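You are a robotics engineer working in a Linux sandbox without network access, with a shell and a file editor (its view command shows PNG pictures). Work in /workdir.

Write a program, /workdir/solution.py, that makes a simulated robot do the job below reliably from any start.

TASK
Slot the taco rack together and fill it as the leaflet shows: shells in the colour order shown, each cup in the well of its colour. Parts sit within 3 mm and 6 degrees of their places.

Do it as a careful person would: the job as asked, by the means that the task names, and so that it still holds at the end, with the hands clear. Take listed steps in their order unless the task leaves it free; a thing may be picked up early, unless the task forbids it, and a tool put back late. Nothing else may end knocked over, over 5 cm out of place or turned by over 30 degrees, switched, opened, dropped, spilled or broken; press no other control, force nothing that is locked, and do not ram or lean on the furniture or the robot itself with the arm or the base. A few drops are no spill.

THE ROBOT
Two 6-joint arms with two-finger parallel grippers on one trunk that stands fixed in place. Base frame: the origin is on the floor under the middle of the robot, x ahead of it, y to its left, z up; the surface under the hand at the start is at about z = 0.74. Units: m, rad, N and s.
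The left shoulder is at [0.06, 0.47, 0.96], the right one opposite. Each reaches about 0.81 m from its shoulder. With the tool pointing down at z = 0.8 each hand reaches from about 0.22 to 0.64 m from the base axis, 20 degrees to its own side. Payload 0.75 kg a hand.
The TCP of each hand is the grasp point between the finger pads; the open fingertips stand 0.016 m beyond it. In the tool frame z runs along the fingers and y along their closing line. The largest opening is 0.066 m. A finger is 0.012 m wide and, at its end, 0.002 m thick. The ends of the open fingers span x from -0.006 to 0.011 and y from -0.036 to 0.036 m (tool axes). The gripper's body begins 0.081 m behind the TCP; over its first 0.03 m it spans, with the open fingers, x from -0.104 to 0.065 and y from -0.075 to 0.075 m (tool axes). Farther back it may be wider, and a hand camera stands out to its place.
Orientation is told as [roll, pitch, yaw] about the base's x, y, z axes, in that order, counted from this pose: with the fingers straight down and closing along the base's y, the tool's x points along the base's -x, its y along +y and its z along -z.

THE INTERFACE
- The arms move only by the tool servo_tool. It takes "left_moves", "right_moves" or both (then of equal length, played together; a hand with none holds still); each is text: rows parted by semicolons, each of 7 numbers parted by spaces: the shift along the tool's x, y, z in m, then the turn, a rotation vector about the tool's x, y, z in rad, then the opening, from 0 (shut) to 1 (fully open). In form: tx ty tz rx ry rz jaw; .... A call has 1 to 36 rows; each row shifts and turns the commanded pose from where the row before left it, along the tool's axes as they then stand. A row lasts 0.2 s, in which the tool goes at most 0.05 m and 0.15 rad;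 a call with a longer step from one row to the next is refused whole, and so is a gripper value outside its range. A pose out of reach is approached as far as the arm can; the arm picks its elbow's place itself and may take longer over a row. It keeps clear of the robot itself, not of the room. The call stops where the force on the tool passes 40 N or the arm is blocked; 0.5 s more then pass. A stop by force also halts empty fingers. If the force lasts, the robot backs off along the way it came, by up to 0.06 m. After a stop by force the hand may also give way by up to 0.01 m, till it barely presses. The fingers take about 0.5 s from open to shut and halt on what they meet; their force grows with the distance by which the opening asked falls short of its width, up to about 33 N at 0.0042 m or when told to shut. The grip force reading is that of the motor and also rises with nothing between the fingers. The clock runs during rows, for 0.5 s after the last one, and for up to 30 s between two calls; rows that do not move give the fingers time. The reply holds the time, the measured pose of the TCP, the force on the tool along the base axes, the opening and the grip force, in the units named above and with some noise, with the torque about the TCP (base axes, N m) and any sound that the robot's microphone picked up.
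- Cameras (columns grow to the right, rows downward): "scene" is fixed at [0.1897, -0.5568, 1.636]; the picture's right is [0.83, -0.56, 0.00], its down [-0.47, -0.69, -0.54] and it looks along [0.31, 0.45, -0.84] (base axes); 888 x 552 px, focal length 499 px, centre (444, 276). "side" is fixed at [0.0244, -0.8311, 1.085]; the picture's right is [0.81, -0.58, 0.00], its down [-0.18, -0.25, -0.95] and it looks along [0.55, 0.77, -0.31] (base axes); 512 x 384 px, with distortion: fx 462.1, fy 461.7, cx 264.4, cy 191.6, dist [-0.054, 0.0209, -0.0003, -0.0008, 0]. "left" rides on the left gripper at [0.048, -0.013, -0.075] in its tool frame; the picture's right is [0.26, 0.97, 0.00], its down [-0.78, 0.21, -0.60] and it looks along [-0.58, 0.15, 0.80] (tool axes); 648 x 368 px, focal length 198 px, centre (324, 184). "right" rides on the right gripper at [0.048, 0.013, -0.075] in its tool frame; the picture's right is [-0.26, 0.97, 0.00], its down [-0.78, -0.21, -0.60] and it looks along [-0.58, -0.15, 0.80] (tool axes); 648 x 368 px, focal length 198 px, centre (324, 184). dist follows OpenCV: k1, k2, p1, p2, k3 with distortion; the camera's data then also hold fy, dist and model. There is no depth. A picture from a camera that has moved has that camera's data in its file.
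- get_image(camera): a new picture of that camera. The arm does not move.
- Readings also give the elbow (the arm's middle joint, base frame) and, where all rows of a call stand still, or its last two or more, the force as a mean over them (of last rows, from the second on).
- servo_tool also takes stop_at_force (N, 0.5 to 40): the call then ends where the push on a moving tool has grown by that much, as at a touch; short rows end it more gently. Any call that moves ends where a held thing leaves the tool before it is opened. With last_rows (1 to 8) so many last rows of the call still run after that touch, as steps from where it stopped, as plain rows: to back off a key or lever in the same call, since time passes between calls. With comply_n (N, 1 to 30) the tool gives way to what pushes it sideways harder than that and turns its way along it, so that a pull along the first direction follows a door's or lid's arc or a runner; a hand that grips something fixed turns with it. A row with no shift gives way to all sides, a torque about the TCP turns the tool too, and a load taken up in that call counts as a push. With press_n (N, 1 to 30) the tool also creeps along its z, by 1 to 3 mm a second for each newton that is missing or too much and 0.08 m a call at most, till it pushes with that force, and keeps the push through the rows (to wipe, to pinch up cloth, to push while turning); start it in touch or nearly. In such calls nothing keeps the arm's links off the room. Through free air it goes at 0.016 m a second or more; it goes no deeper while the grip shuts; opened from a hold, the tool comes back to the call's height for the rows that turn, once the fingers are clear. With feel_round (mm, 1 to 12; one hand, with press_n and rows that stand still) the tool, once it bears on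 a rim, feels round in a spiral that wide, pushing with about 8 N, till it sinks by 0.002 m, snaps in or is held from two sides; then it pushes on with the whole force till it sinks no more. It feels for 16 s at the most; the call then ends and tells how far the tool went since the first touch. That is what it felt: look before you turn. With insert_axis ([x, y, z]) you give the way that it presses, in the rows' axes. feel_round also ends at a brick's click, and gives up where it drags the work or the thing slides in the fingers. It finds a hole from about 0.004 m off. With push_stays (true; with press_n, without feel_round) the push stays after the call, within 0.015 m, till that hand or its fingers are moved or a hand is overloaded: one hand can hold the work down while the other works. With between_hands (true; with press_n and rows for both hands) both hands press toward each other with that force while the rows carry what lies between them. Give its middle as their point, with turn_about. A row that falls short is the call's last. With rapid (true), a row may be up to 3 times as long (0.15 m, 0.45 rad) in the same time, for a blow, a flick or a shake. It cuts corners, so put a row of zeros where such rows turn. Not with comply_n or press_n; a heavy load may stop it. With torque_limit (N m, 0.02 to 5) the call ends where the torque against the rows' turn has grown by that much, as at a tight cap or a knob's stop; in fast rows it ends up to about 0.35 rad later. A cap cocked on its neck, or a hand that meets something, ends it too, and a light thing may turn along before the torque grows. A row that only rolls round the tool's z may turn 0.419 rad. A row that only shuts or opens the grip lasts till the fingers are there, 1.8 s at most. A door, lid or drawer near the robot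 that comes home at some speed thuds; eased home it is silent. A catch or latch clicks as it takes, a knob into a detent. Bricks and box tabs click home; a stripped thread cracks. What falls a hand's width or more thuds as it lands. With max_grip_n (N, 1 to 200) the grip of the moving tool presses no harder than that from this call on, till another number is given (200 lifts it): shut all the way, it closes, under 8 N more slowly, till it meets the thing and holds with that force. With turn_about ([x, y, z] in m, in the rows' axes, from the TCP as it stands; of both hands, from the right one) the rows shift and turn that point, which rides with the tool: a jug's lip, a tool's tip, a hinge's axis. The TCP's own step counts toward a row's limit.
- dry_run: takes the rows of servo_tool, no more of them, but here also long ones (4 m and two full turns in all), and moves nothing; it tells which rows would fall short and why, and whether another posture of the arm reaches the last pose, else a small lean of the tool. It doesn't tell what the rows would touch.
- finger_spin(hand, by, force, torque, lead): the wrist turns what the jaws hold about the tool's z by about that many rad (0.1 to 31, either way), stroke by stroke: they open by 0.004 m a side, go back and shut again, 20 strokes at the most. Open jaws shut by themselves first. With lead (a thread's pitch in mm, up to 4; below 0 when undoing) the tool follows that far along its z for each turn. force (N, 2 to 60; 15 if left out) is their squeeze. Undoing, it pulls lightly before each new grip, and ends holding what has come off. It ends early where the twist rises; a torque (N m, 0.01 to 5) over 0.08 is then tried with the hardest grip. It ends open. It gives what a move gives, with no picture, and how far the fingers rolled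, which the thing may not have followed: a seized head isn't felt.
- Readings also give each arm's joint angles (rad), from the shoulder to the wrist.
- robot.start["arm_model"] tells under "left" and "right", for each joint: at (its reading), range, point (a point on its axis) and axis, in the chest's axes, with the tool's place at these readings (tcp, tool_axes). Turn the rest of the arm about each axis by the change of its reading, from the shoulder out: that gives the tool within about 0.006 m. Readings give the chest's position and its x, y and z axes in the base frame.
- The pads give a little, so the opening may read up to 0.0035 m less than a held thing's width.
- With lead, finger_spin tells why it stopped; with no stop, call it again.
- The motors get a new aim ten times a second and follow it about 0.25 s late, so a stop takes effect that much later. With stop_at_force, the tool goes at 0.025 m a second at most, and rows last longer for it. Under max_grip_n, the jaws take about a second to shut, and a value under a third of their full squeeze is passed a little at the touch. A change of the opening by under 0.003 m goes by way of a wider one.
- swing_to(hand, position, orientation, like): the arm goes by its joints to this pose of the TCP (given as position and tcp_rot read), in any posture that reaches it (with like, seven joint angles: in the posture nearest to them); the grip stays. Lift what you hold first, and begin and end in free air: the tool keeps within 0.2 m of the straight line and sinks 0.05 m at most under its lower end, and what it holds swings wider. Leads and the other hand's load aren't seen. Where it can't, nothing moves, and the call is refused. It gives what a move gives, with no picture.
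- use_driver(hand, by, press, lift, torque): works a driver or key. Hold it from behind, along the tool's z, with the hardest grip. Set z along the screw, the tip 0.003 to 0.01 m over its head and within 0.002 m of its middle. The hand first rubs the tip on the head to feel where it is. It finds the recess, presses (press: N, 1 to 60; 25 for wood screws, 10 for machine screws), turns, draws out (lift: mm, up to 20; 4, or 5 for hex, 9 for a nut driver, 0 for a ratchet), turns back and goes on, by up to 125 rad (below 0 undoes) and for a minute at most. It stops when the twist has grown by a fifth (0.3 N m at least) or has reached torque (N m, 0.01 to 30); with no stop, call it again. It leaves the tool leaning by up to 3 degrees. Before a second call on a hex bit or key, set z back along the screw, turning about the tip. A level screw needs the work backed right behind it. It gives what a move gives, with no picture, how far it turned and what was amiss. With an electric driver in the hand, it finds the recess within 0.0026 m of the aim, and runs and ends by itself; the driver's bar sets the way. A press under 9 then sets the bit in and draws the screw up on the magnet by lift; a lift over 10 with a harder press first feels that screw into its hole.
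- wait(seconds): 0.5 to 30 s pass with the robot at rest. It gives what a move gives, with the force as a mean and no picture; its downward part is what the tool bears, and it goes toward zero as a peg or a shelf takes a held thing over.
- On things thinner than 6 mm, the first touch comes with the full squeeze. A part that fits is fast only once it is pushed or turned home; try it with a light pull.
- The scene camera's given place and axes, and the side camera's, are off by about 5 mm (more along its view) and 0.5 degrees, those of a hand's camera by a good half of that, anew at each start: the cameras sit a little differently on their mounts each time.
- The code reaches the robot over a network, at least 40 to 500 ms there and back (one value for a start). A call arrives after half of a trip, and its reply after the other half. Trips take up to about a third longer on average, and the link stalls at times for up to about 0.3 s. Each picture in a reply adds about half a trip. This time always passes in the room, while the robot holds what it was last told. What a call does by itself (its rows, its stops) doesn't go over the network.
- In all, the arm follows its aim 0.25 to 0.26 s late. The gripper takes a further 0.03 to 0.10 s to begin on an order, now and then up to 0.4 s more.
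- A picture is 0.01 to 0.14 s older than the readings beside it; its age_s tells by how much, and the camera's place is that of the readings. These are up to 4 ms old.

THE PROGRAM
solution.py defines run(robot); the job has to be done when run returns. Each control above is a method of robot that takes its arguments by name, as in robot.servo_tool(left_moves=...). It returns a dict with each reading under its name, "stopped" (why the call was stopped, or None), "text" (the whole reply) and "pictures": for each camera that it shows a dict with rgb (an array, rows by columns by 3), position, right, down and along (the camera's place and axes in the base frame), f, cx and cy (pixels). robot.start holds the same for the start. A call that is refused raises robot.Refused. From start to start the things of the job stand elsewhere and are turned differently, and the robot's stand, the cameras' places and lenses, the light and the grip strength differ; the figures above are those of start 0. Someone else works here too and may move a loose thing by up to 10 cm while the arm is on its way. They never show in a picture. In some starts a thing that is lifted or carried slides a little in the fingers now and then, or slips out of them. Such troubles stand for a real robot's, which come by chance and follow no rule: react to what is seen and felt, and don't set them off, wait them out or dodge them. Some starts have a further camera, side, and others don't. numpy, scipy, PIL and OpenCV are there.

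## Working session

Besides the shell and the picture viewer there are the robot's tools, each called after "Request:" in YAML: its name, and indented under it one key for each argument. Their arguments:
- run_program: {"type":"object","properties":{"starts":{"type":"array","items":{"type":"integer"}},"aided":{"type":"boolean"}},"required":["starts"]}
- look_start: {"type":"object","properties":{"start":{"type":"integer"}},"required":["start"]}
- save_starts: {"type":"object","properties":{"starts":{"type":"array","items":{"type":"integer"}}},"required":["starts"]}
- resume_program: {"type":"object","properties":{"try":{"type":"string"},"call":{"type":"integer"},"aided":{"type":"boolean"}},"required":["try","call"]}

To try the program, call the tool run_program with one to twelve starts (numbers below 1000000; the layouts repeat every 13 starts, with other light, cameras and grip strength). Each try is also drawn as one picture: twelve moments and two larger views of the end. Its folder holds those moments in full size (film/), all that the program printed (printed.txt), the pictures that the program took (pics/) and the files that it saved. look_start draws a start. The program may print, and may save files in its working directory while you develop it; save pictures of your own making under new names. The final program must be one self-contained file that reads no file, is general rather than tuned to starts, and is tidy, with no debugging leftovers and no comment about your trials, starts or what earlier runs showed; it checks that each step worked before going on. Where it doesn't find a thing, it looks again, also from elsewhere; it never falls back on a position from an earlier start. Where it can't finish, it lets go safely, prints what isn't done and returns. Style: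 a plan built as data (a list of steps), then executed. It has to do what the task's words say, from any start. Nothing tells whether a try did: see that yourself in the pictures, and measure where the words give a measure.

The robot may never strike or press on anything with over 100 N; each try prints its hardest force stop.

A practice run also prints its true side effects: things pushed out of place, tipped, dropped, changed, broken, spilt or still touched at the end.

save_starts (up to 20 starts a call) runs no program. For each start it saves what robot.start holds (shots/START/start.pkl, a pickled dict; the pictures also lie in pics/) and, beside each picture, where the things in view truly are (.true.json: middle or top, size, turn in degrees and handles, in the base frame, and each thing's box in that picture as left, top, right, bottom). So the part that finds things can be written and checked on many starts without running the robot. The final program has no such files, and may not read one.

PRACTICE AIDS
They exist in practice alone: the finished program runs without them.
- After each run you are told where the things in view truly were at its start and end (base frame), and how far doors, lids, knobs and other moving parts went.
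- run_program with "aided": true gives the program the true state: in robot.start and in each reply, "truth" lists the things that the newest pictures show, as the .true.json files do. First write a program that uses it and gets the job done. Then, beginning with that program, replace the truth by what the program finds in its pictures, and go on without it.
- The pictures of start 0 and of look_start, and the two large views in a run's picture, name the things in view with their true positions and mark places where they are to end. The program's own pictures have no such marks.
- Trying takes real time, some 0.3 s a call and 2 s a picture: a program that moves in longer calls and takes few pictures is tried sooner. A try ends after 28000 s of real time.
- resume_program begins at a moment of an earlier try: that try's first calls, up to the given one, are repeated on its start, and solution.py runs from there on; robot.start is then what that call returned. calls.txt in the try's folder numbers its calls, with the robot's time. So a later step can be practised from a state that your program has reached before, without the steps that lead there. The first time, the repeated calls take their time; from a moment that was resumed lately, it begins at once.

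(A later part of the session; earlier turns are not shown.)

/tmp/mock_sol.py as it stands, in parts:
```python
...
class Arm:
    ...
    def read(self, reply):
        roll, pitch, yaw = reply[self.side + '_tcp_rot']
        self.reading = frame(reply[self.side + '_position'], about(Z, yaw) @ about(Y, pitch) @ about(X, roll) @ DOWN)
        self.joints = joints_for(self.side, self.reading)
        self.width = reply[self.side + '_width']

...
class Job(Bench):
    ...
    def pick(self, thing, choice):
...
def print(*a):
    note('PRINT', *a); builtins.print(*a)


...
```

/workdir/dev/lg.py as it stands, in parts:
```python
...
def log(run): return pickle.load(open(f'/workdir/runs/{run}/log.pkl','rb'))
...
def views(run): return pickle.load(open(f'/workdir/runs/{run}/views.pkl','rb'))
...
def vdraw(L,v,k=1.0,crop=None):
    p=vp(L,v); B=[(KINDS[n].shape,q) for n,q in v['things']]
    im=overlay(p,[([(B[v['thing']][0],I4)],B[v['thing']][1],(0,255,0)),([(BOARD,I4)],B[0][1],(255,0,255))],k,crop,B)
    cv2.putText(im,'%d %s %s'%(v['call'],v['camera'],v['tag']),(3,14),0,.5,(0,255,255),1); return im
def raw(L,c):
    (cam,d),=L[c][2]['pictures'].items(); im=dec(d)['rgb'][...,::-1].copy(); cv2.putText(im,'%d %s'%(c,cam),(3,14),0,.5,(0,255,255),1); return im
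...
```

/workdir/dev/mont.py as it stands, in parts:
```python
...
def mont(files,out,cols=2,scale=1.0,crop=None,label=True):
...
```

```bash
cd /workdir/dev; grep -n "STEP\|PRINT" /workdir/runs/034_start158/notes.txt | cut -c1-110 | sed -n 8,26p; awk '/STEP set in a yellow shell in bay 3/{f=1} /STEP set in a purple shell in bay 2/{f=0} /STEP check a yellow shell in bay 3/{f=1} /not found/{f=0} f' /workdir/runs/034_start158/notes.txt | grep -v "settle\|cand" | sed 's/ d \[[^]]*\]\[[^]]*\]//; s/  */ /g' | cut -c1-170
```

```text
178:[267 604s] STEP slide the board to where the rack can be filled
190:[289 654s] STEP set in a yellow shell in bay 1
215:[323 755s] STEP set in a yellow shell in bay 3
248:[376 899s] STEP set in a purple shell in bay 2
275:[424 1028s] STEP set in a purple shell in bay 4
298:[458 1145s] STEP set in the red cup
319:[495 1238s] STEP set in the green cup
340:[533 1331s] STEP check a yellow shell in bay 1
346:[541 1370s] STEP check a yellow shell in bay 3
365:[569 1480s] PRINT check a yellow shell in bay 3: the yellow shell did not come up
374:[586 1528s] PRINT check a yellow shell in bay 3: not found: yellow shell
382:[602 1574s] PRINT check a yellow shell in bay 3: not found: yellow shell
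390:[618 1621s] PRINT check a yellow shell in bay 3: not found: yellow shell
398:[634 1668s] PRINT check a yellow shell in bay 3: not found: yellow shell
406:[650 1715s] PRINT check a yellow shell in bay 3: not found: yellow shell
407:[650 1715s] STEP put everything down and take the hands away
409:[652 1725s] PRINT Not done: check a yellow shell in bay 3; check a purple shell in bay 2; check a purple s
410:[653 1725s] PRINT END 0,-1,0 0,0,0 -1,0,0 -1,-1,0 -1,-1,1 -- 1,0,1 0,0,1 -1,1,0 0,0,0
[323 755s] STEP set in a yellow shell in bay 3
[323 755s] pick yellow shell right cost 2.51 grip 2 [ 69.7 -46.9]
[325 767s] fit r yellow shell merit 0.83 sup 0.90 109 [ 3.6 -0.4 -0.1][0. 0. 0.9] T[-2 -7 -1] y-0 t0
[327 771s] fit r yellow shell merit 0.83 sup 0.86 101 [-3.2 0.2 0. ][-0. 0.1 0.1] T[-5 -6 0] y-0 t0
[332 784s] shut 32.00 [-2. 0.2 -1.4][-0. 0.4 -0. ]
[334 786s] meas yellow shell 1 sup 0.85 sig 0.76 T[-6 -6 -1] y-0 t1 B T[5 0 0] y-0 t0
[334 786s] SET_IN
[337 799s] watch True range 0.31 [ 1.1 22.8 20.5]
[339 799s] meas yellow shell 2 sup 0.87 sig 0.76 seat [ 0.4 -3.2 55.9][-0.5 1. -0.2] T[-2 -6 0] y-1 t2 B T[ 5 -1 0] y-0 t0
[346 820s] meas yellow shell 2 sup 0.86 sig 0.76 seat [-1.1 -0.6 38.6][-0.6 1. -0. ] T[ 0 -5 0] y-0 t1 B T[ 5 -1 0] y-0 t0
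[346 820s] lower
[349 829s] meas yellow shell 2 sup 0.91 sig 0.76 seat [-0.6 -0.1 11. ][-0.8 1.5 -0.4] T[-1 -5 2] y-1 t2 B T[4 0 0] y-0 t0
[352 836s] meas yellow shell 2 sup 0.95 sig 0.79 seat [1.4 2.2 1.4][-0.5 -0.4 0.3] T[ 0 -5 1] y0 t0 B T[4 0 0] y-0 t0
[352 836s] lowered True
[354 836s] meas yellow shell 2 sup 0.88 sig 0.77 seat [0.9 2.4 1.5][-0.1 -0.2 0.1] T[ 0 -4 2] y-0 t0 B T[5 1 1] y-0 t0
[354 836s] gauge yellow shell 2 doubt 0.63 middle [1.3 1.8 0. ] angle 0.13 T[ 0 -5 0] y-0 t0 B T[5 1 1] y-0 t0
[354 836s] SITS a yellow shell in bay 3 False
[357 852s] meas yellow shell 2 sup 0.90 sig 0.75 seat [ 1.4 3. 40. ][0.4 2. 0.2] T[-1 -5 0] y-0 t2 B T[ 5 -1 0] y-0 t0
[362 865s] meas yellow shell 2 sup 0.90 sig 0.73 seat [-3.8 -1. 37.7][0.6 3. 0. ] T[-1 -5 2] y-0 t3 B T[ 5 -1 0] y-0 t0
[362 865s] lower
[365 874s] meas yellow shell 2 sup 0.92 sig 0.74 seat [-2.4 0.4 9.9][-0.1 2.7 0.4] T[ 0 -4 3] y0 t3 B T[ 4 -1 0] y-0 t0
[368 882s] meas yellow shell 2 sup 0.91 sig 0.78 seat [-0.8 0.4 1.8][-0.1 -0.3 0.3] T[ 1 -4 2] y0 t0 B T[4 0 0] y-0 t0
[368 882s] lowered True
[370 882s] meas yellow shell 2 sup 0.92 sig 0.77 seat [-0.6 0.6 1.8][-0.2 -0.2 0.1] T[ 2 -4 2] y-0 t0 B T[5 1 1] y-0 t0
[370 882s] gauge yellow shell 2 doubt 0.61 middle [-1.4 -0.1 0. ] angle 0.36 T[ 1 -5 0] y-0 t0 B T[5 1 1] y-0 t0
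[370 882s] SITS a yellow shell in bay 3 True
[370 882s] let go
[376 899s] meas yellow shell 2 sup 0.92 sig 0.86 seat [-0.8 -1.3 0.1][ 0.3 -0.1 -0.1] T[ 0 -6 -1] y-0 t0 B T[ 5 -1 -1] y-0 t0
[376 899s] gauge yellow shell 2 doubt 0.52 middle [-0.8 -1. -0. ] angle 0.60 T[ 0 -6 -1] y-1 t0 B T[ 5 -1 -1] y-0 t0
[376 899s] SITS a yellow shell in bay 3 True
[541 1370s] STEP check a yellow shell in bay 3
[545 1396s] watch True range 0.22 [-7.6 9.8 18.8]
[547 1405s] watch True range 0.26 [ -8.3 -14.4 20.6]
[549 1405s] meas yellow shell 2 sup 0.86 sig 0.72 seat [-2.2 -0.6 0.2][ 1.7 1.2 -0.3] T[ 0 -5 1] y-0 t0 B T[4 0 1] y0 t0
[549 1405s] gauge yellow shell 2 doubt 0.36 middle [-3.1 -1.3 -0. ] angle 0.85 T[-1 -5 0] y0 t0 B T[4 0 1] y0 t0
[549 1405s] SITS a yellow shell in bay 3 False
[553 1433s] watch True range 0.22 [-7.5 10.1 18.6]
[555 1443s] watch True range 0.27 [ -8.3 -14.2 20.9]
[557 1443s] meas yellow shell 2 sup 0.79 sig 0.72 seat [-2.6 -0.8 -0.2][ 1.2 -0.3 0.5] T[-1 -5 0] y1 t0 B T[4 0 0] y0 t0
[557 1443s] gauge yellow shell 2 doubt 0.36 middle [-3.2 -1. 0. ] angle 0.80 T[-2 -5 0] y1 t0 B T[4 0 0] y0 t0
[557 1443s] SITS a yellow shell in bay 3 False
[557 1443s] pick yellow shell right cost 0.44 grip 1 [48.1 -7.2]
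[560 1458s] fit r board merit 0.67 sup 0.71 690 [ 0.4 -1.6 -0.7][ 0. -0. -0.3] T[ 5 -1 -1] y-0 t0
[562 1463s] fit r board merit 0.63 sup 0.60 567 [-0.9 -0.3 -0.3][-0.1 -0. -0.1] T[ 5 -2 0] y-0 t0
[562 1463s] meas yellow shell 1 sup 0.67 sig 0.88 seat [-3. -1. -0.][0.7 0. 0.8] T[-3 -6 -1] y1 t0 B T[ 5 -2 0] y-0 t0
[567 1478s] shut 32.60 [-1.7 0.4 -2.2][-0. -0. 0.1]
[568 1480s] SOUND heard: crash
[569 1480s] meas yellow shell 1 sup 0.00 sig 2.12 seat [-2.6 1.6 47.3][0.8 0.1 0.9] T[-4 47 46] y2 t0 B T[ 5 -2 0] y-0 t0
[569 1480s] PRINT check a yellow shell in bay 3: the yellow shell did not come up
[571 1485s] meas yellow shell 1 sup 0.00 sig 2.12 seat [-4.4 1. 74.3][0.8 0.2 0.9] T[-6 47 73] y2 t0 B T[ 5 -2 0] y-0 t0
[571 1485s] RECOVERED
```

```bash
cd /workdir/dev; grep -n "SOUND\|put down\|pick\|tug\|shut" /workdir/runs/034_start167/notes.txt | cut -c1-120 | head -40; awk '/STEP set in a yellow shell in bay 1/{f=1} /not where/{f=0} f' /workdir/runs/034_start167/notes.txt | grep -v "cand" | sed 's/  */ /g' | cut -c1-190
```

```text
35:[39 112s] pick purple shell right cost 4.23 grip 3 [ 62.2 -15.5]
39:[47 146s]   shut 32.00 [-0.6  0.1 -1.4][-0.6  0.5  0.1]
41:[49 148s] put down purple shell [24.  8.]
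43:[56 170s] pick red cup right cost 0.00 grip 1 [ 50.4 -14.9]
47:[64 189s]   shut 54.50 [ 0.1 -0.1  0.8][-0.5  0.1  0. ]
49:[66 191s] put down red cup [ 26.5 -12. ]
51:[73 210s] pick green cup left cost 0.73 grip 1 [35.8 10.4]
55:[82 234s]   shut 54.70 [-0.3  1.2 -1. ][0.4 0.1 0.1]
57:[84 236s] put down green cup [24.  30.5]
62:[99 272s]   shut 17.90 [1.8 1.9 3.2][-0.3 -0.1  0.4]
74:[112 293s] pick cross foot left cost 0.00 grip 3 [49.2 31.9]
83:[120 320s]   shut 3.90 [-1.5 -0.2 -2.2][ 0.1  0.2 -0. ]
98:[142 360s] pick cross foot left cost 0.37 grip 3 [49.2 35.4]
103:[149 382s]   shut 3.90 [-2.1  0.8 -1.6][0.2 0.4 0.1]
118:[172 434s] pick notched rail left cost 0.00 grip 3 [49.3 38.9]
123:[180 457s]   shut 3.90 [-0.6  0.6 -0.6][0.1 0.2 0.4]
142:[211 505s] pick notched rail left cost 0.00 grip 3 [49.3 42.5]
147:[218 522s]   shut 3.90 [ 0.3 -0.5  0.8][-0.1  0.2 -0.1]
167:[250 571s] pick yellow shell right cost 0.00 grip 0 [31.4 -3.8]
175:[257 594s]   shut 32.00 [-0.1  0.7  1.3][-0.4  0.4 -0.3]
177:[259 597s] put down yellow shell [ 24.  -24.5]
179:[265 612s] pick red cup right cost 0.04 grip 1 [ 26.5 -12. ]
183:[273 626s]   shut 54.50 [-0.4 -0.4 -0.4][-0.3 -0.1  0.2]
185:[275 628s] put down red cup [ 34.  -34.5]
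190:[291 667s]   shut 14.30 [2.3 1.  2.7][-0.1  0.2  1.2]
198:[304 700s] pick yellow shell right cost 0.58 grip 1 [ 59.7 -27.4]
202:[312 725s]   shut 32.70 [-0.1  0.7  0.8][ 0.2 -0.2 -0. ]
212:[328 790s] SOUND heard: crash
247:[372 918s] pick yellow shell right cost 0.60 grip 1 [ 24.1 -24.4]
251:[380 941s] SOUND heard: crash
252:[381 943s]   shut 31.70 [-0.5 -0.3 -1.1][0.1 0.3 0.3]
258:[389 966s] pick yellow shell right cost 0.67 grip 1 [ 31.  -63.3]
270:[401 1002s] pick yellow shell right cost 0.81 grip 1 [ 30.9 -61.1]
283:[418 1051s] pick yellow shell right cost 10.43 grip 5 [ 73.2 -32.7]
298:[435 1111s] pick yellow shell right cost 3.86 grip 3 [ 69.6 -35.8]
[304 700s] STEP set in a yellow shell in bay 1
[304 700s] pick yellow shell right cost 0.58 grip 1 [ 59.7 -27.4]
[306 713s] fit r yellow shell merit 0.78 sup 0.84 99 [ 2.9 -0. -0.1][0. 0. 2.2] T[ 0 6 -1] y1 t0
[308 716s] fit r yellow shell merit 0.78 sup 0.80 111 [ 0.3 0.8 -0.4][0. 0. 0.1] T[ 0 6 -1] y1 t0
[310 721s] settle r 2 [ 0.8 -0.2 0.4][ 0.1 -0.1 -0.1] bias [ 2.1 -1.2 3.7][ 0.1 -0.5 -0. ]
[312 725s] shut 32.70 [-0.1 0.7 0.8][ 0.2 -0.2 -0. ]
[314 728s] meas yellow shell 1 sup 0.84 sig 0.69 d [-1.9 0.4 2.1][ 0.3 -0.1 -0.1] T[-2 8 -2] y1 t0 B T[ 7 -2 -1] y1 t0
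[314 728s] SET_IN
[318 749s] watch True range 0.25 [ 3. 22. 12.2]
[320 749s] meas yellow shell 2 sup 0.93 sig 0.78 d [ 0.1 0.2 -0. ][ 0.5 0.5 -0.3] seat [ 0.1 -2.3 54.3][0.2 0. 0. ] T[2 8 1] y1 t0 B T[ 8 -2 1] y1 t0
[322 764s] settle r 2 [ 0.2 -0.2 1.5][-0. -0.1 -0. ] bias [ 1.2 -0.2 3. ][ 0. -0.2 0.1]
[324 764s] meas yellow shell 2 sup 0.84 sig 0.75 d [-0. 0. -0.1][ 0.2 0.1 -0.4] seat [-0.5 -0.1 40. ][0.2 0.4 0. ] T[3 7 0] y1 t1 B T[ 8 -2 0] y1 t0
[324 764s] lower
[327 781s] anchor failed left
[327 781s] meas yellow shell 2 sup 0.88 sig 1.15 d [-0.5 0.3 -5.8][ 0.5 -0.6 0.3] seat [-0.1 0. 5.3][ 0.3 -0.4 0.7] T[ 2 8 -6] y1 t0 B T[ 7 -2 1] y1 t0
[328 790s] SOUND heard: crash
[330 790s] anchor failed left
[330 790s] meas yellow shell 2 sup 0.49 sig 1.23 d [13.4 0.6 4.2][ 1.7 -9. -3.4] seat [14. 1.6 -1.5][ 2.6 -9.1 -3.5] T[217 -36 -3] y-63 t0 B T[ 8 -2 0] y0 t0
[330 790s] lowered True
[332 790s] anchor failed left
[332 790s] meas yellow shell 2 sup 0.75 sig 2.20 d [-1.5 0.3 -1.8][-0.5 0.5 0. ] seat [12.7 2.4 -3.9][ 2. -8.6 -3.6] T[216 -35 -3] y-63 t0 B T[ 8 -2 1] y1 t0
[332 790s] gauge yellow shell 2 doubt 2.90 middle [-14.3 -6.4 -0. ] angle 3.54 T[220 -32 31] y-63 t0 B T[ 8 -2 1] y1 t0
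[332 790s] SITS a yellow shell in bay 1 False
[335 803s] meas yellow shell 2 sup 0.68 sig 2.41 d [ 0.5 0.5 -0.9][ 2.6 -12.4 -1. ] seat [16.3 -0.2 46.3][ 3.1 -12.6 -0.9] T[225 -45 31] y-61 t0 B T[ 8 -2 -1] y0 t0
[336 811s] settle r 1 [0.2 0.6 0.6][-0.1 -0.1 0.2] bias [ 1.2 -0.2 3. ][ 0. -0.2 0.1]
[338 811s] anchor failed left
[338 811s] meas yellow shell 2 sup 0.72 sig 2.53 d [-1.5 1.1 -4.9][ 1.2 -0.1 -0.2] seat [ 5.5 -0.1 32.5][ 1.5 -12.6 1.4] T[210 -55 20] y-58 t0 B T[ 8 -2 0] y0 t0
[340 820s] settle r 2 [-0.5 0.3 0.3][-0. -0.2 0.1] bias [ 1. -0.9 1.9][ 0. -0.2 0.1]
[342 820s] meas yellow shell 2 sup 0.68 sig 2.37 d [1.5 1. 3.5][1.5 2.7 0.3] seat [ 6.9 -0.8 41.5][ 1.6 -10. 0.8] T[214 -54 38] y-59 t0 B T[ 7 -2 1] y1 t0
[346 835s] settle r 4 [-0.5 0.1 -0.1][ 0.1 -0.1 0.1] bias [ 1.2 -0.9 2.4][ 0.2 -0.3 0.1]
[348 835s] anchor failed left
[348 835s] meas yellow shell 2 sup 0.48 sig 3.80 d [-4. -2.6 -8.7][-3.9 6.3 1.9] seat [ 2.5 -4.2 29. ][-3.9 -3.9 1.4] T[206 -62 43] y-58 t0 B T[ 7 -2 1] y1 t0
[348 835s] lower
[351 846s] anchor failed left
[351 846s] meas yellow shell 2 sup 0.48 sig 3.82 d [ 1.8 -2.9 0.8][ -1.1 -17.8 -3.9] seat [ 0.5 -0.4 8.2][ -0.9 -21.4 -5.5] T[197 -31 -37] y-65 t0 B T[ 8 -2 0] y1 t0
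[354 857s] anchor failed left
[354 857s] meas yellow shell 2 sup 0.59 sig 3.83 d [-4.1 -2.8 -0.2][-3. -4.7 -1.2] seat [ 9. -0.9 -3.6][ -1.5 -26.4 2.4] T[186 -58 -67] y-57 t0 B T[ 8 -2 0] y0 t0
[354 857s] lowered True
[356 857s] anchor failed left
[356 857s] meas yellow shell 2 sup 0.24 sig 4.51 d [0. 0. 0.][0. 0. 0.] seat [ 9.2 -1. -3.7][ -1.5 -26.4 2.4] T[186 -58 -67] y-57 t0 B T[ 8 -1 0] y0 t0
[356 857s] SITS a yellow shell in bay 1 False
[359 870s] anchor failed left
[359 870s] meas yellow shell 2 sup 0.15 sig 5.28 d [0. 0. 0.][0. 0. 0.] seat [ 9.2 1.9 39.9][ 1.4 -26.3 4.5] T[204 -65 -25] y-55 t0 B T[ 8 -2 -1] y0 t0
[360 870s] meas yellow shell 1 sup 0.24 sig 2.05 d [0. 0. 0.][0. 0. 0.] seat [ 9.2 1.9 39.9][ 1.4 -26.3 4.5] T[204 -65 -25] y-55 t0 B T[ 8 -2 -1] y0 t0
[360 870s] PRINT set in a yellow shell in bay 1: the yellow shell is not in the fingers
[362 880s] meas yellow shell 1 sup 0.00 sig 1.75 d [0. 0. 0.][0. 0. 0.] seat [ 8.1 1.5 67.5][ 1.1 -26.3 4.1] T[216 -64 0] y-55 t0 B T[ 8 -2 -1] y0 t0
[362 880s] RECOVERED
[372 918s] pick yellow shell right cost 0.60 grip 1 [ 24.1 -24.4]
[375 930s] fit r yellow shell merit 0.61 sup 0.81 96 [ 1. -2. -0.1][-0. -0. 1.2] T[ 7 5 -1] y1 t0
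[377 933s] fit r yellow shell merit 0.66 sup 0.67 91 [ 0.6 0.3 -0.1][-0. 0. -0.2] T[ 6 4 -1] y1 t0
[379 938s] settle r 2 [0.6 0.1 0.2][-0.1 -0. -0. ] bias [ 1.2 -1. -1. ][-0. 0.1 -0. ]
[380 941s] SOUND heard: crash
[381 943s] shut 31.70 [-0.5 -0.3 -1.1][0.1 0.3 0.3]
[383 946s] meas yellow shell 1 sup 0.13 sig 1.82 d [0. 0. 0.][0. 0. 0.] T[176 95 40] y-9 t0 B T[ 8 -2 -1] y0 t0
[383 946s] PRINT set in a yellow shell in bay 1: the yellow shell did not come up
[385 951s] meas yellow shell 1 sup 0.00 sig 2.11 d [0. 0. 0.][0. 0. 0.] T[176 96 107] y-9 t0 B T[ 8 -2 -1] y0 t0
[385 951s] RECOVERED
[389 966s] pick yellow shell right cost 0.67 grip 1 [ 31. -63.3]
[391 972s] fit r yellow shell merit 0.04 sup 0.03 3 [ 6.1 -8.5 0. ][-0. -0. 1.1] T[-309 -192 -1] y74 t0
[391 972s] fit r yellow shell merit 0.20 sup 0.26 21 [ 0.3 -0.1 0. ][ 0. -0. -0.4] T[-262 100 0] y-59 t0
[391 972s] fit r yellow shell merit 0.16 sup 0.18 23 [0.7 2.1 0. ][ 0. -0. -0.4] T[-288 165 0] y-49 t0
[391 972s] fit r yellow shell merit 0.10 sup 0.20 11 [4.1 0.3 0. ][ 0. -0. 1.3] T[-229 76 0] y-62 t0
[391 972s] fit r yellow shell merit 0.23 sup 0.34 54 [3.6 9.3 0. ][ 0. -0. 3.8] T[-342 98 0] y-60 t0
```

```bash
cd /workdir/dev; cat hq.py; cat mv.py; sed -n 1,100p src/c_kit.py
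```

```text
"""hand's read position per call"""
exec(open('/workdir/dev/lg.py').read())
run=sys.argv[1]; L=log(run); lo,hi=map(int,sys.argv[2:4]); side=sys.argv[4]
C=pickle.load(open(f'/workdir/runs/{run}/checks.pkl','rb')); d=pickle.loads(C[max(k for k in C if k<=lo)]); off=d['arms'][side]['offsets']
for i in range(lo,hi):
    n,k,r=L[i]
    if n=='servo_tool' and side+'_moves' in k:
        ro,p,y=r[side+'_tcp_rot']; j=joints_for(side,frame(r[side+'_position'],about(Z,y)@about(Y,p)@about(X,ro)@DOWN))+off; T=tool_at(side,j)
        print(i,'tip',(carry(T,TIP)*1e3).round(1),'w %.1f'%(r[side+'_width']*1e3),'F',r[side+'_force'],len(k[side+'_moves'].split(';')),'stretch %.3f'%norm(wrist_of(side,T)),j.round(2),r['stopped'] or '')
"""python mv.py run [from to]: true moves of things that are not being handled"""
exec(open('/workdir/dev/lg.py').read())
run=sys.argv[1]; L=log(run); lo,hi=(map(int,sys.argv[2:4]) if len(sys.argv)>3 else (0,9999)); known=[]
notes=open(f'/workdir/runs/{run}/notes.txt').read().split('\n')
ev=[(int(l[1:].split()[0]),l.split('] ',1)[1][:90]) for l in notes if l[:1]=='[' and any(k in l for k in('STEP','SET_IN','let go','lower','PRINT','pick','tug','haul','SOUND','put down'))]
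for i,(n,k,r) in enumerate(L):
    if n=='get_image':
        for t in r.get('truth') or []:
            c=np.array(t['centre']); same=[o for o in known if o['name']==t['name'] and norm(np.array(o['centre'])-c)<.012]
            if same:
                o=same[0]; d=(c-o['centre'])*1e3
                if (abs(d).max()>.9 or abs(t['tilt']-o['tilt'])>1) and c[2]<.8045: ev.append((i-.5,'      %s %s d %s yaw %s tilt %s'%(t['name'],t['centre'],d.round(),t['yaw'],t['tilt'])))
                known.remove(o)
            known.append(t)
for c,s in sorted(ev,key=lambda e:e[0]):
    if lo<=c<=hi: print(int(c+.5),s)


# ---------------------------------------------------------------- the kit, measured in m or mm

TABLE = 0.74
TABLE_FRONT = 0.17
PLATE = 5 * MM
BOARD_SIZE = (0.340, 0.146, 0.018)
BOARD_TOP = BOARD_SIZE[2]
SLOTS = (-0.149, 0.077)
SLOT_SIZE = (6 * MM, 0.102)
WELLS = {'red': (0.1285, 0.035), 'green': (0.1285, -0.035)}
WELL_RADIUS = 0.024
RING_RADIUS = 0.0305


def make_board():
    length, width, _ = BOARD_SIZE
    bend = 0.010
    quarters = circle(bend, count=16)
    outline = np.vstack([np.roll(quarters, 4 - 4 * i, 0)[:5] + corner
                         for i, corner in enumerate(oblong(length - 2 * bend, width - 2 * bend))])
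    lines = []
    for x in SLOTS:
        lines += drawn(oblong(*SLOT_SIZE, (x, 0)), BOARD_TOP, 'dark')
    for colour, centre in WELLS.items():
        lines += drawn(circle(RING_RADIUS, centre), BOARD_TOP, colour)
    return Shape(prism(outline, 0, BOARD_TOP), 'wood', lines, creases=False)


def make_cup(tone):
    profile = [(20.8, 0), (24, 11), (26.6, 27), (28, 40), (25, 40), (24.6, 35)]
    return Shape(skin([at_height(circle(r * MM, count=36), z * MM) for r, z in profile]), tone)


def make_shell(tone):
    rings, wall = [], 2.2
    for angle in np.linspace(0, np.pi, 25):
        x, z = -68 * np.cos(angle), 2.5 + 58.5 * abs(np.sin(angle)) ** 1.07
        y = 9.8 + 0.13 * z
        half = [(9.8, 0), (y, z), (y - wall, z), (10.1 - wall, wall)]
        rings.append(np.array([(x, y, z) for y, z in half] + [(x, -y, z) for y, z in half[::-1]]) * MM)
    return Shape(skin(rings), tone, creases=False)


BOARD = make_board()
FOOT = plate([(48.3, 0), (50, 1.7), (50, 36.7), (44.7, 42), (35.1, 42), (33.6, 38.9), (33.6, 22), (27.2, 22),
              (27.2, 38.9), (25.7, 42)], 'orange')
RAIL = plate([(108, 0), (110, 3), (110, 15.7), (116.2, 15.7), (116.2, 3), (118.2, 0), (127, 0), (127, 38), (121, 44)]
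             + [(bay + x, z) for bay in (75, 25) for x, z in
                ((18.3, 44), (15.4, 40.3), (11.6, 14), (-11.6, 14), (-15.4, 40.3), (-18.3, 44))], 'teal')
HOLDER = Shape(prism(oblong(0.080, 0.137), 0, 0.022))
TURNTABLE = Shape(prism(circle(0.097), 0, 0.014) + [face for centre in circle(0.08, count=8)
                                                    for face in prism(oblong(MM, MM, centre), 0.014, 0.038)],
                  lines=drawn(circle(0.097), 0.014, 'wood'))
LEAFLET = Shape(prism([(0, 0), (0.004, 0), (0.138, 0.265), (0.134, 0.265)], -0.21, 0.21, (X, Z, -Y)), 'paper', spacing=4 * MM)


def make_finger(side):
    """A finger, a little oversize, with its tip's inner edge in the plane y = 0."""
    sections = [(17, -2.5, 9.5, -0.7, 2.7), (-24, -17, 17, 2.8, 20.2), (-38, -22, 20.5, 4.3, 25),
                (-42.5, -24, 25, 4.8, 26.5), (-49, -26, 28.5, 5.3, 26.5), (-56, -28, 28, 6, 26.5),
                (-61, -28, 23, 6.3, 27), (-72, -28, 23, 6.3, 40)]
    rings = [np.array([(back, inner, z), (back, outer, z), (front, outer, z), (front, inner, z)]) * [1, side, 1] * MM
             for z, back, front, inner, outer in sections]
    return Shape(skin([ring[::side] for ring in rings]))


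def make_finger_edges(side):
    """The straight edges of a finger that its hand's camera sees against the table."""
    edges = [((-3.01, 0.26, 11.58), (-24.58, 6.23, -48.26), -X), ((9.03, 4.56, 10.41), (15.9, 19.15, -23.42), X + Y / 3),
             ((24.12, 8.71, -44.31), (23.95, 20.05, -42.66), X + Z), ((7.43, 0.01, 15.73), (-0.07, -0.2, 15.32), Z),
             ((5.98, 7.36, -55.81), (13.88, 7.56, -55.74), Z)]
    mirror = np.array([1, side, 1])
    return Shape([], lines=[(a * mirror * MM, b * mirror * MM, X - Z, out * mirror, 'grey') for a, b, out in edges],
                 spacing=0.7 * MM)


FINGERS = {side: make_finger(side) for side in (1, -1)}
FINGER_EDGES = {side: make_finger_edges(side) for side in (1, -1)}
PALM = Shape(prism(oblong(0.169, 0.150, (-0.0195, 0)), -0.130, -0.081))
WRIST = Shape(prism(circle(0.055, count=8), -0.260, -0.130))
LINK = Shape(prism(circle(0.05, count=8), -0.04, 0.33))
TRUNK = (Shape(prism(oblong(0.4, 1.6, (TABLE_FRONT - 0.2, 0)), TABLE, 0.838)), SAME)
FURNITURE = [(Shape(prism(oblong(2, 3), TABLE - 0.04, TABLE)), SAME), TRUNK]
PALM_POINTS = np.vstack([spread_over(PALM, 0.03), WRIST.corners])
FINGER_POINTS = np.array([(3 + side * (5 + 0.28 * back), 2 + 0.39 * back, 15.5 - back)
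                          for back in np.arange(0, 70, 7) for side in (-1, 1)]) * MM


def pair(fingers, width, tool=SAME):
    return [(shape, tool @ frame(Y * side * width / 2)) for side, shape in fingers.items()]


def hand_bodies(width, tool):
    return pair(FINGERS, width, tool) + [(PALM, tool), (WRIST, tool)]


def finger_points(width):
    return np.vstack([(FINGER_POINTS + Y * width / 2) * (1, side, 1) for side in (1, -1)])
```

```bash
cd /workdir/dev; export OMP_NUM_THREADS=1 OPENBLAS_NUM_THREADS=1; for r in /workdir/runs/025_* /workdir/runs/03[1-4]_*; do [ -f $r/notes.txt ] && echo $(basename $r) $(grep -E "  shut 3[0-9]|crash" $r/notes.txt | sed -E 's/.*shut ([0-9.]*).*/\1/; s/.*crash.*/CRASH/'); done; python hq.py 034_start167 304 330 right; python hq.py 034_start167 372 384 right; grep -n "mount\|offsets" /workdir/runs/034_start167/notes.txt
```

```text
025_start130 32.00 32.00 32.00 32.00 32.00 32.00 32.00 32.00
025_start131 32.00 32.00
025_start132 31.90 32.50 31.90 31.90 32.50 CRASH
025_start133 32.00 32.00 31.70 32.00
025_start134 32.00 32.00 32.00 32.00 32.00
025_start135 31.90 31.90 31.90 31.90 31.90 31.90 31.90 31.90 31.90 31.90 31.90 31.90 31.90 31.90 31.90 31.90 31.90 31.90 31.90 31.90 31.90 31.90 31.90 31.90 31.90 31.90 31.90 31.90 31.90 31.90 31.90 31.90 31.90 31.90 31.90 31.90 31.90 31.90 31.90 31.90 31.90 31.90 31.90 31.90 31.90 31.90 31.90 31.90
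025_start136
025_start137 31.90 31.90 31.90 31.90
025_start138
025_start139 32.00 32.00 32.00 32.00 32.00 32.00
025_start140 32.10 32.10 32.10 32.10 32.10 32.10
025_start141
031_start145 32.00 32.00 32.00 32.00 32.00
031_start154 32.10 31.80 31.80 32.70 32.70 31.80 31.80 31.80
032_start143 31.90 31.90 31.90 31.90 31.90 31.90
032_start144 32.00 32.00
032_start146
032_start147 31.90 31.90 31.90 31.90 31.90 31.90 31.90
032_start148 32.00 32.00 32.00 32.00 32.00 32.00
032_start149 32.00 32.00 32.00
032_start150 31.90 31.90 31.90 31.90 31.90 31.90
032_start151 32.10 32.10 32.10 32.10
032_start152 32.00 32.00 32.00 32.00 32.00
032_start153 32.00 32.00 32.00 32.00 32.00
032_start155 32.00 32.00 32.00
032_start156 32.00 32.00 32.00 32.00 32.00 32.00
033_start149 32.00 32.00 32.00
034_start157 32.10 32.10
034_start158 32.00 32.00 32.00 32.00 32.60 CRASH
034_start160 31.90 31.90 31.90 31.90 31.90 31.90 31.90
034_start161 32.00 32.00 32.00 32.00 32.00
034_start162 32.00 32.00 32.00 32.00 32.00 32.00
034_start164 32.00 32.00 32.00 32.00
034_start167 32.00 32.00 32.70 CRASH CRASH 31.70
034_start168 32.00 32.00 32.00 32.00 32.00 32.60
305 tip [ 576.3 -300.6  862.1] w 63.7 F [-4.8, -0.8, 0.2] 33 stretch 0.523 [ 0.27  0.63  1.26  0.15  1.09 -0.71] 
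307 tip [ 596.5 -278.   811.3] w 44.6 F [-4.5, -1.7, 0.8] 5 stretch 0.540 [ 0.3   0.8   1.14  0.15  1.05 -0.73] 
309 tip [ 595.  -277.1  808.6] w 44.6 F [-3.2, -1.7, 0.5] 7 stretch 0.540 [ 0.3   0.8   1.13  0.15  1.05 -0.72] 
310 tip [ 597.7 -278.6  813. ] w 44.6 F [-1.0, 0.3, 0.3] 7 stretch 0.541 [ 0.3   0.79  1.13  0.15  1.05 -0.72] 
311 tip [ 597.6 -278.6  769.5] w 44.6 F [0.1, -0.4, 1.3] 9 stretch 0.537 [ 0.3   0.86  1.16  0.15  0.96 -0.74] 
312 tip [ 596.8 -277.6  768.2] w 32.7 F [1.4, -0.3, 0.5] 2 stretch 0.536 [ 0.3   0.86  1.16  0.16  0.95 -0.74] 
313 tip [ 597.1 -278.1  824.6] w 32.7 F [0.5, -0.4, -1.7] 9 stretch 0.542 [ 0.3   0.78  1.12  0.14  1.08 -0.72] 
315 tip [ 504.1 -103.7  867.8] w 32.7 F [-5.3, -4.7, -0.6] 14 stretch 0.559 [ 0.63  0.77  0.98  0.17  1.25 -0.91] 
321 tip [ 503.1 -104.9  852.4] w 32.7 F [-1.5, -1.4, 1.3] 6 stretch 0.554 [ 0.63  0.78  1.03  0.17  1.2  -0.91] 
322 tip [ 502.2 -103.9  853.1] w 32.7 F [1.3, 1.6, 1.5] 7 stretch 0.556 [ 0.64  0.78  1.02  0.17  1.21 -0.91] 
325 tip [ 502.3 -102.9  824.5] w 32.7 F [0.5, 0.6, 0.9] 10 stretch 0.551 [ 0.64  0.81  1.05  0.18  1.14 -0.93] 
328 tip [ 501.3 -102.1  813. ] w 31.7 F [-0.6, -0.2, -0.2] 3 stretch 0.552 [ 0.64  0.84  1.04  0.18  1.14 -0.92] 
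373 tip [ 265.6 -267.6  866.7] w 65.8 F [-1.2, -1.8, -1.1] 36 stretch 0.314 [ 0.63 -0.02  2.25  0.26  0.95 -1.87] 
374 tip [ 265.9 -267.3  866.8] w 65.8 F [-2.0, -1.5, 0.4] 2 stretch 0.314 [ 0.63 -0.02  2.25  0.26  0.95 -1.88] 
376 tip [ 247.4 -250.1  817.7] w 44.9 F [0.3, -0.1, 2.5] 5 stretch 0.296 [ 0.72  0.1   2.32  0.31  0.76 -1.88] 
378 tip [ 247.  -249.6  817.1] w 44.9 F [1.0, 1.0, 1.1] 6 stretch 0.295 [ 0.72  0.1   2.32  0.31  0.75 -1.88] 
379 tip [ 247.6 -249.8  813.1] w 44.9 F [0.2, 0.4, 1.4] 6 stretch 0.297 [ 0.72  0.12  2.31  0.31  0.75 -1.88] 
380 tip [ 247.2 -249.7  768.4] w 44.9 F [0.7, 0.1, 1.8] 9 stretch 0.290 [ 0.72  0.26  2.34  0.38  0.59 -1.97] 
381 tip [ 246.3 -250.2  766.6] w 31.7 F [-1.3, -1.0, 1.2] 2 stretch 0.290 [ 0.72  0.26  2.34  0.39  0.59 -1.99] 
382 tip [ 247.6 -250.1  822.9] w 31.7 F [-0.7, 0.0, -3.2] 9 stretch 0.300 [ 0.72  0.09  2.3   0.29  0.79 -1.87] 
12:[8 26s] mount left 0.96 [-1.4 -1.4  2.8][ 0.   0.  -0.1]
18:[18 52s] offsets [ -0.   -0.9  -0.8 -18.3  61.1 -31.9] [ 0. -0.  0. -0. -0.  0.] [0.6 0.7 0.7 3.5 1. ]
19:[24 66s] mount right 0.99 [ 1.4 -0.8 -2.5][-0.   0.1 -0.1]
25:[35 102s] offsets [ 13.8  -3.6   3.5 -18.   60.3 -29. ] [-0.4 -4.3 10.1 15.1 18.6 31.2] [0.3 1.1 0.8 4.  0.6 0.6 0.6 0.8 1.  0.5]
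```

```bash
cd /workdir/dev; export OMP_NUM_THREADS=1 OPENBLAS_NUM_THREADS=1; cat > /tmp/a.py <<'EOF'
exec(open('/workdir/dev/lg.py').read())
L=log('034_start167'); V=views('034_start167')
ims=[]
for c in (308,314,327,377,383,326):
    v=[v for v in V if v['call']==c]
    ims.append(vdraw(L,v[-1],1.0) if v else raw(L,c))
mont(ims,'/workdir/dev/v/a.png',2)
EOF
python /tmp/a.py
```

```text
(no output)
```

View /workdir/dev/v/a.png

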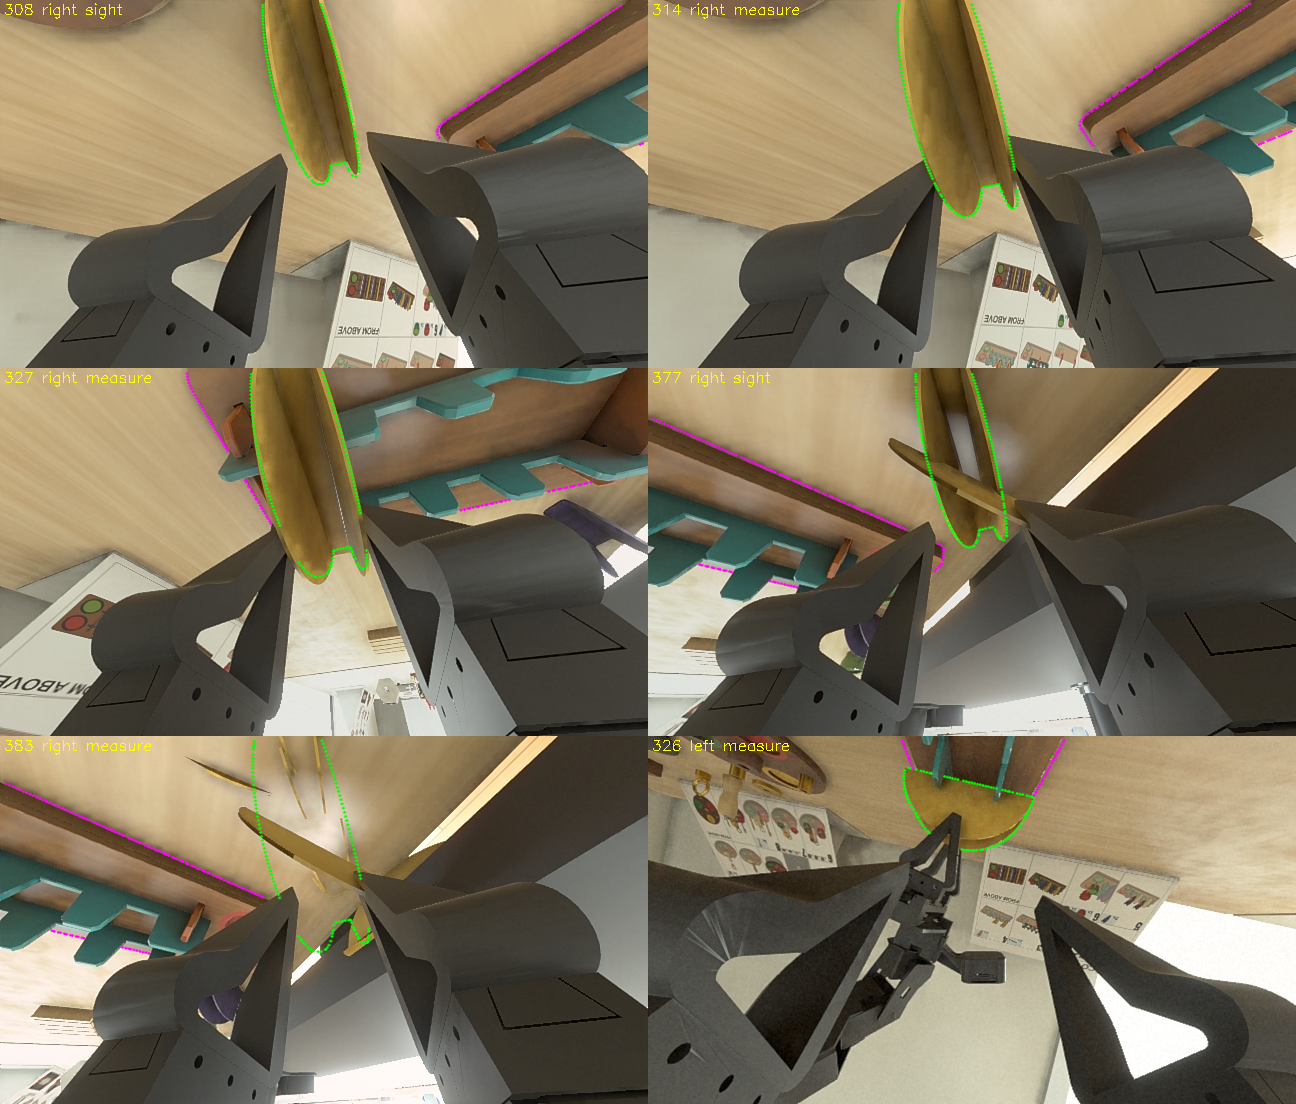

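```bash
cd /workdir/dev; export OMP_NUM_THREADS=1 OPENBLAS_NUM_THREADS=1; cat > /tmp/a.py <<'EOF'
exec(open('/workdir/dev/lg.py').read())
import re
for run in ('025_start132','031_start154','034_start158','034_start167','034_start168','034_start161'):
    L=log(run); N=open(f'/workdir/runs/{run}/notes.txt').read().split('\n'); print(run); pick=''
    for l in N:
        if '] pick' in l or '] tug' in l: pick=l.split('] ',1)[1]
        m=re.match(r'\[(\d+) \d+s\]   shut (3\d\.\d+) (.*)',l)
        if m:
            c=int(m[1]); s='left' if 'left_moves' in L[c][1] else 'right'
            seq=[(i,L[i][2]) for i in range(c-1,min(c+18,len(L))) if L[i][0]=='servo_tool' and s+'_moves' in L[i][1]][:8]
            print(' ',c,pick[5:48],'dt %.1f'%(L[c][2]['clock']-L[c-1][2]['clock']),' '.join('%.1f/%.1f%s'%(r[s+'_width']*1e3,r[s+'_finger_force'],'!'*('crash' in r['text'])) for i,r in seq))
EOF
python /tmp/a.py
```

```text
025_start132
  275 yellow shell right cost 0.77 grip 1 [ 47.7  dt 1.5 44.9/0.1 31.9/0.2 31.9/0.2 32.1/0.5 32.1/0.4 31.9/0.0 38.0/0.1 38.0/0.0
  292 yellow shell left cost 0.00 grip 0 [23.9 10 dt 1.4 44.5/0.0 32.5/0.1 32.8/0.1 32.8/0.6 32.8/0.1 32.8/0.0 32.8/0.1 32.8/0.3
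  338 yellow shell right cost 2.58 grip 2 [ 69.9  dt 1.6 44.9/0.1 31.9/0.2 32.1/0.1 32.1/0.9 32.1/0.1 32.1/0.5 32.1/0.1 32.1/0.2
  398 purple shell right cost 0.77 grip 1 [ 63.3  dt 1.5 44.9/0.0 31.9/0.0 32.1/0.0 32.1/0.1 32.1/0.4 31.9/0.2 38.0/0.0 38.0/0.1
  416 purple shell left cost 0.32 grip 0 [23.9 10 dt 1.5 44.5/0.0 32.5/0.0 31.7/0.0! 31.7/0.1 31.7/0.1 31.7/0.0 31.7/0.0 31.7/0.2
031_start154
  50 purple shell right cost 4.14 grip 3 [ 62.3  dt 1.2 45.0/0.0 32.1/0.0 32.1/0.3 32.1/0.0 32.1/0.9 32.1/0.0 38.1/0.0 38.1/0.0
  261 yellow shell right cost 0.00 grip 0 [31.8 - dt 1.4 45.0/0.1 31.8/0.1 31.8/0.1 31.8/0.0 31.8/0.0 37.8/0.1 37.8/0.1 45.0/0.0
  277 purple shell right cost 0.92 grip 1 [23.9   dt 1.3 45.0/0.1 31.8/0.1 31.8/0.1 31.8/0.8 31.8/0.2 31.8/0.1 37.8/0.1 37.8/0.1
  332 purple shell right cost 0.03 grip 0 [ 24.1  dt 1.5 44.7/0.1 32.7/0.1 32.7/0.0 32.7/0.1 32.7/0.0 37.5/0.0 37.5/0.0 44.7/0.1
  372 yellow shell right cost 0.00 grip 0 [ 44. - dt 1.5 44.7/0.0 32.7/0.1 32.7/0.1 31.8/0.9 31.8/1.0 31.8/1.2 31.8/0.8 31.8/0.2
  444 yellow shell right cost 0.44 grip 1 [ 59.9  dt 1.6 44.7/0.1 31.8/0.1 31.8/0.2 31.8/0.5 31.8/0.1 31.8/0.1 31.8/0.0 31.8/0.2
  499 purple shell right cost 0.39 grip 0 [ 42.9  dt 1.6 44.7/0.0 31.8/0.1 31.8/0.2 31.8/0.0 31.8/0.3 31.8/0.8 31.8/0.1 31.8/0.0
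  546 purple shell right cost 0.38 grip 0 [ 29.   dt 1.5 44.7/0.1 31.8/0.0 31.8/0.1 31.8/0.3 31.8/0.2 31.8/0.1 31.8/0.0 31.8/0.5
034_start158
  296 yellow shell right cost 1.78 grip 2 [ 47.4  dt 1.6 45.0/0.1 32.0/0.0 32.0/0.5 32.0/0.1 32.0/0.1 32.0/0.1 32.0/0.1 32.0/0.1
  332 yellow shell right cost 2.51 grip 2 [ 69.7  dt 2.1 45.0/0.0 32.0/0.0 32.0/0.0 32.0/0.3 32.0/0.1 32.0/0.1 32.0/0.2 32.0/0.0
  384 purple shell right cost 4.42 grip 1 [ 63.2  dt 2.1 45.0/0.1 32.0/0.0 32.0/0.1 32.0/0.0 32.0/0.0 32.0/0.1 32.0/0.3 32.0/0.3
  432 purple shell right cost 4.10 grip 1 [ 48.9  dt 1.5 45.0/0.1 32.0/0.0 32.2/0.1 32.2/0.2 32.2/0.5 32.2/0.1 32.2/0.5 32.2/0.4
  567 yellow shell right cost 0.44 grip 1 [48.1 - dt 1.3 40.6/0.1 32.6/0.0 31.7/0.1! 31.7/0.0 31.7/0.1 31.7/0.0 31.7/0.2 65.8/0.0
034_start167
  47 purple shell right cost 4.23 grip 3 [ 62.2  dt 1.2 45.1/0.0 32.0/0.1 32.0/0.8 32.0/0.0 32.0/0.4 32.0/0.1 38.0/0.1 38.0/0.1
  257 yellow shell right cost 0.00 grip 0 [31.4 - dt 1.4 44.9/0.1 32.0/0.0 32.0/0.3 32.0/0.4 32.0/0.1 38.0/0.0 38.0/0.1 44.9/0.0
  312 yellow shell right cost 0.58 grip 1 [ 59.7  dt 1.3 44.6/0.0 32.7/0.1 32.7/0.4 32.7/0.2 32.7/0.3 32.7/0.3 32.7/0.1 31.7/0.0!
  381 yellow shell right cost 0.60 grip 1 [ 24.1  dt 1.6 44.9/0.1! 31.7/0.2 31.7/0.0 31.7/0.1 31.7/0.0 31.7/0.0 65.8/0.1 65.8/0.0
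034_start168
  297 yellow shell right cost 0.01 grip 0 [ 35.1  dt 1.1 45.0/0.1 32.0/0.0 32.0/0.2 32.0/0.2 32.0/0.2 32.0/0.4 32.0/0.1
  355 yellow shell right cost 0.00 grip 0 [ 53.6  dt 1.3 45.0/0.0 32.0/0.2 32.0/0.4 32.0/0.1 32.0/0.6 32.0/0.5 32.0/0.0 32.0/0.0
  403 purple shell right cost 0.55 grip 0 [ 49.5  dt 1.4 45.0/0.0 32.0/0.1 32.0/0.3 32.0/0.3 32.0/0.5 32.0/0.0 32.0/0.1 32.0/0.3
  439 purple shell right cost 2.26 grip 2 [ 64.7  dt 1.4 45.0/0.2 32.0/0.1 32.0/0.3 32.0/0.1 32.0/0.1 38.0/0.0 38.0/0.0 45.0/0.1
  454 purple shell right cost 0.06 grip 0 [ 49.1  dt 1.4 45.0/0.1 32.0/0.0 32.0/0.1 32.0/0.4 32.0/1.2 32.0/0.0 32.0/0.1 32.0/0.7
  621 purple shell right cost 0.00 grip 0 [41.6 - dt 1.4 40.6/0.0 32.6/0.1 32.7/0.1 32.7/0.0 32.7/0.4 32.7/0.4 32.6/0.2
034_start161
  288 yellow shell right cost 0.44 grip 1 [ 58.1  dt 1.3 44.9/0.1 32.0/0.0 32.0/0.1 32.0/0.0 32.0/0.2 32.0/0.3 32.0/0.4 32.0/0.0
  347 yellow shell right cost 8.12 grip 3 [ 66.2  dt 1.6 44.9/0.1 32.0/0.1 32.0/0.1 32.0/0.1 32.0/0.2 32.0/0.2 32.0/0.2 32.0/0.2
  381 purple shell right cost 0.85 grip 0 [ 39.5  dt 1.6 44.9/0.1 32.0/0.2 32.0/0.2 32.0/0.3 32.0/0.5 32.0/0.1 32.0/0.2 32.0/0.2
  422 purple shell right cost 6.97 grip 3 [ 73.   dt 1.4 44.9/0.1 32.0/0.1 32.0/0.1 32.0/0.4 32.0/0.0 38.0/0.1 38.0/0.1 44.9/0.0
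  438 purple shell right cost 0.24 grip 0 [ 49.   dt 1.5 44.9/0.0 32.0/0.1 32.0/0.5 32.0/0.3 32.0/0.4 32.0/0.3 32.0/0.2 32.0/0.1
```

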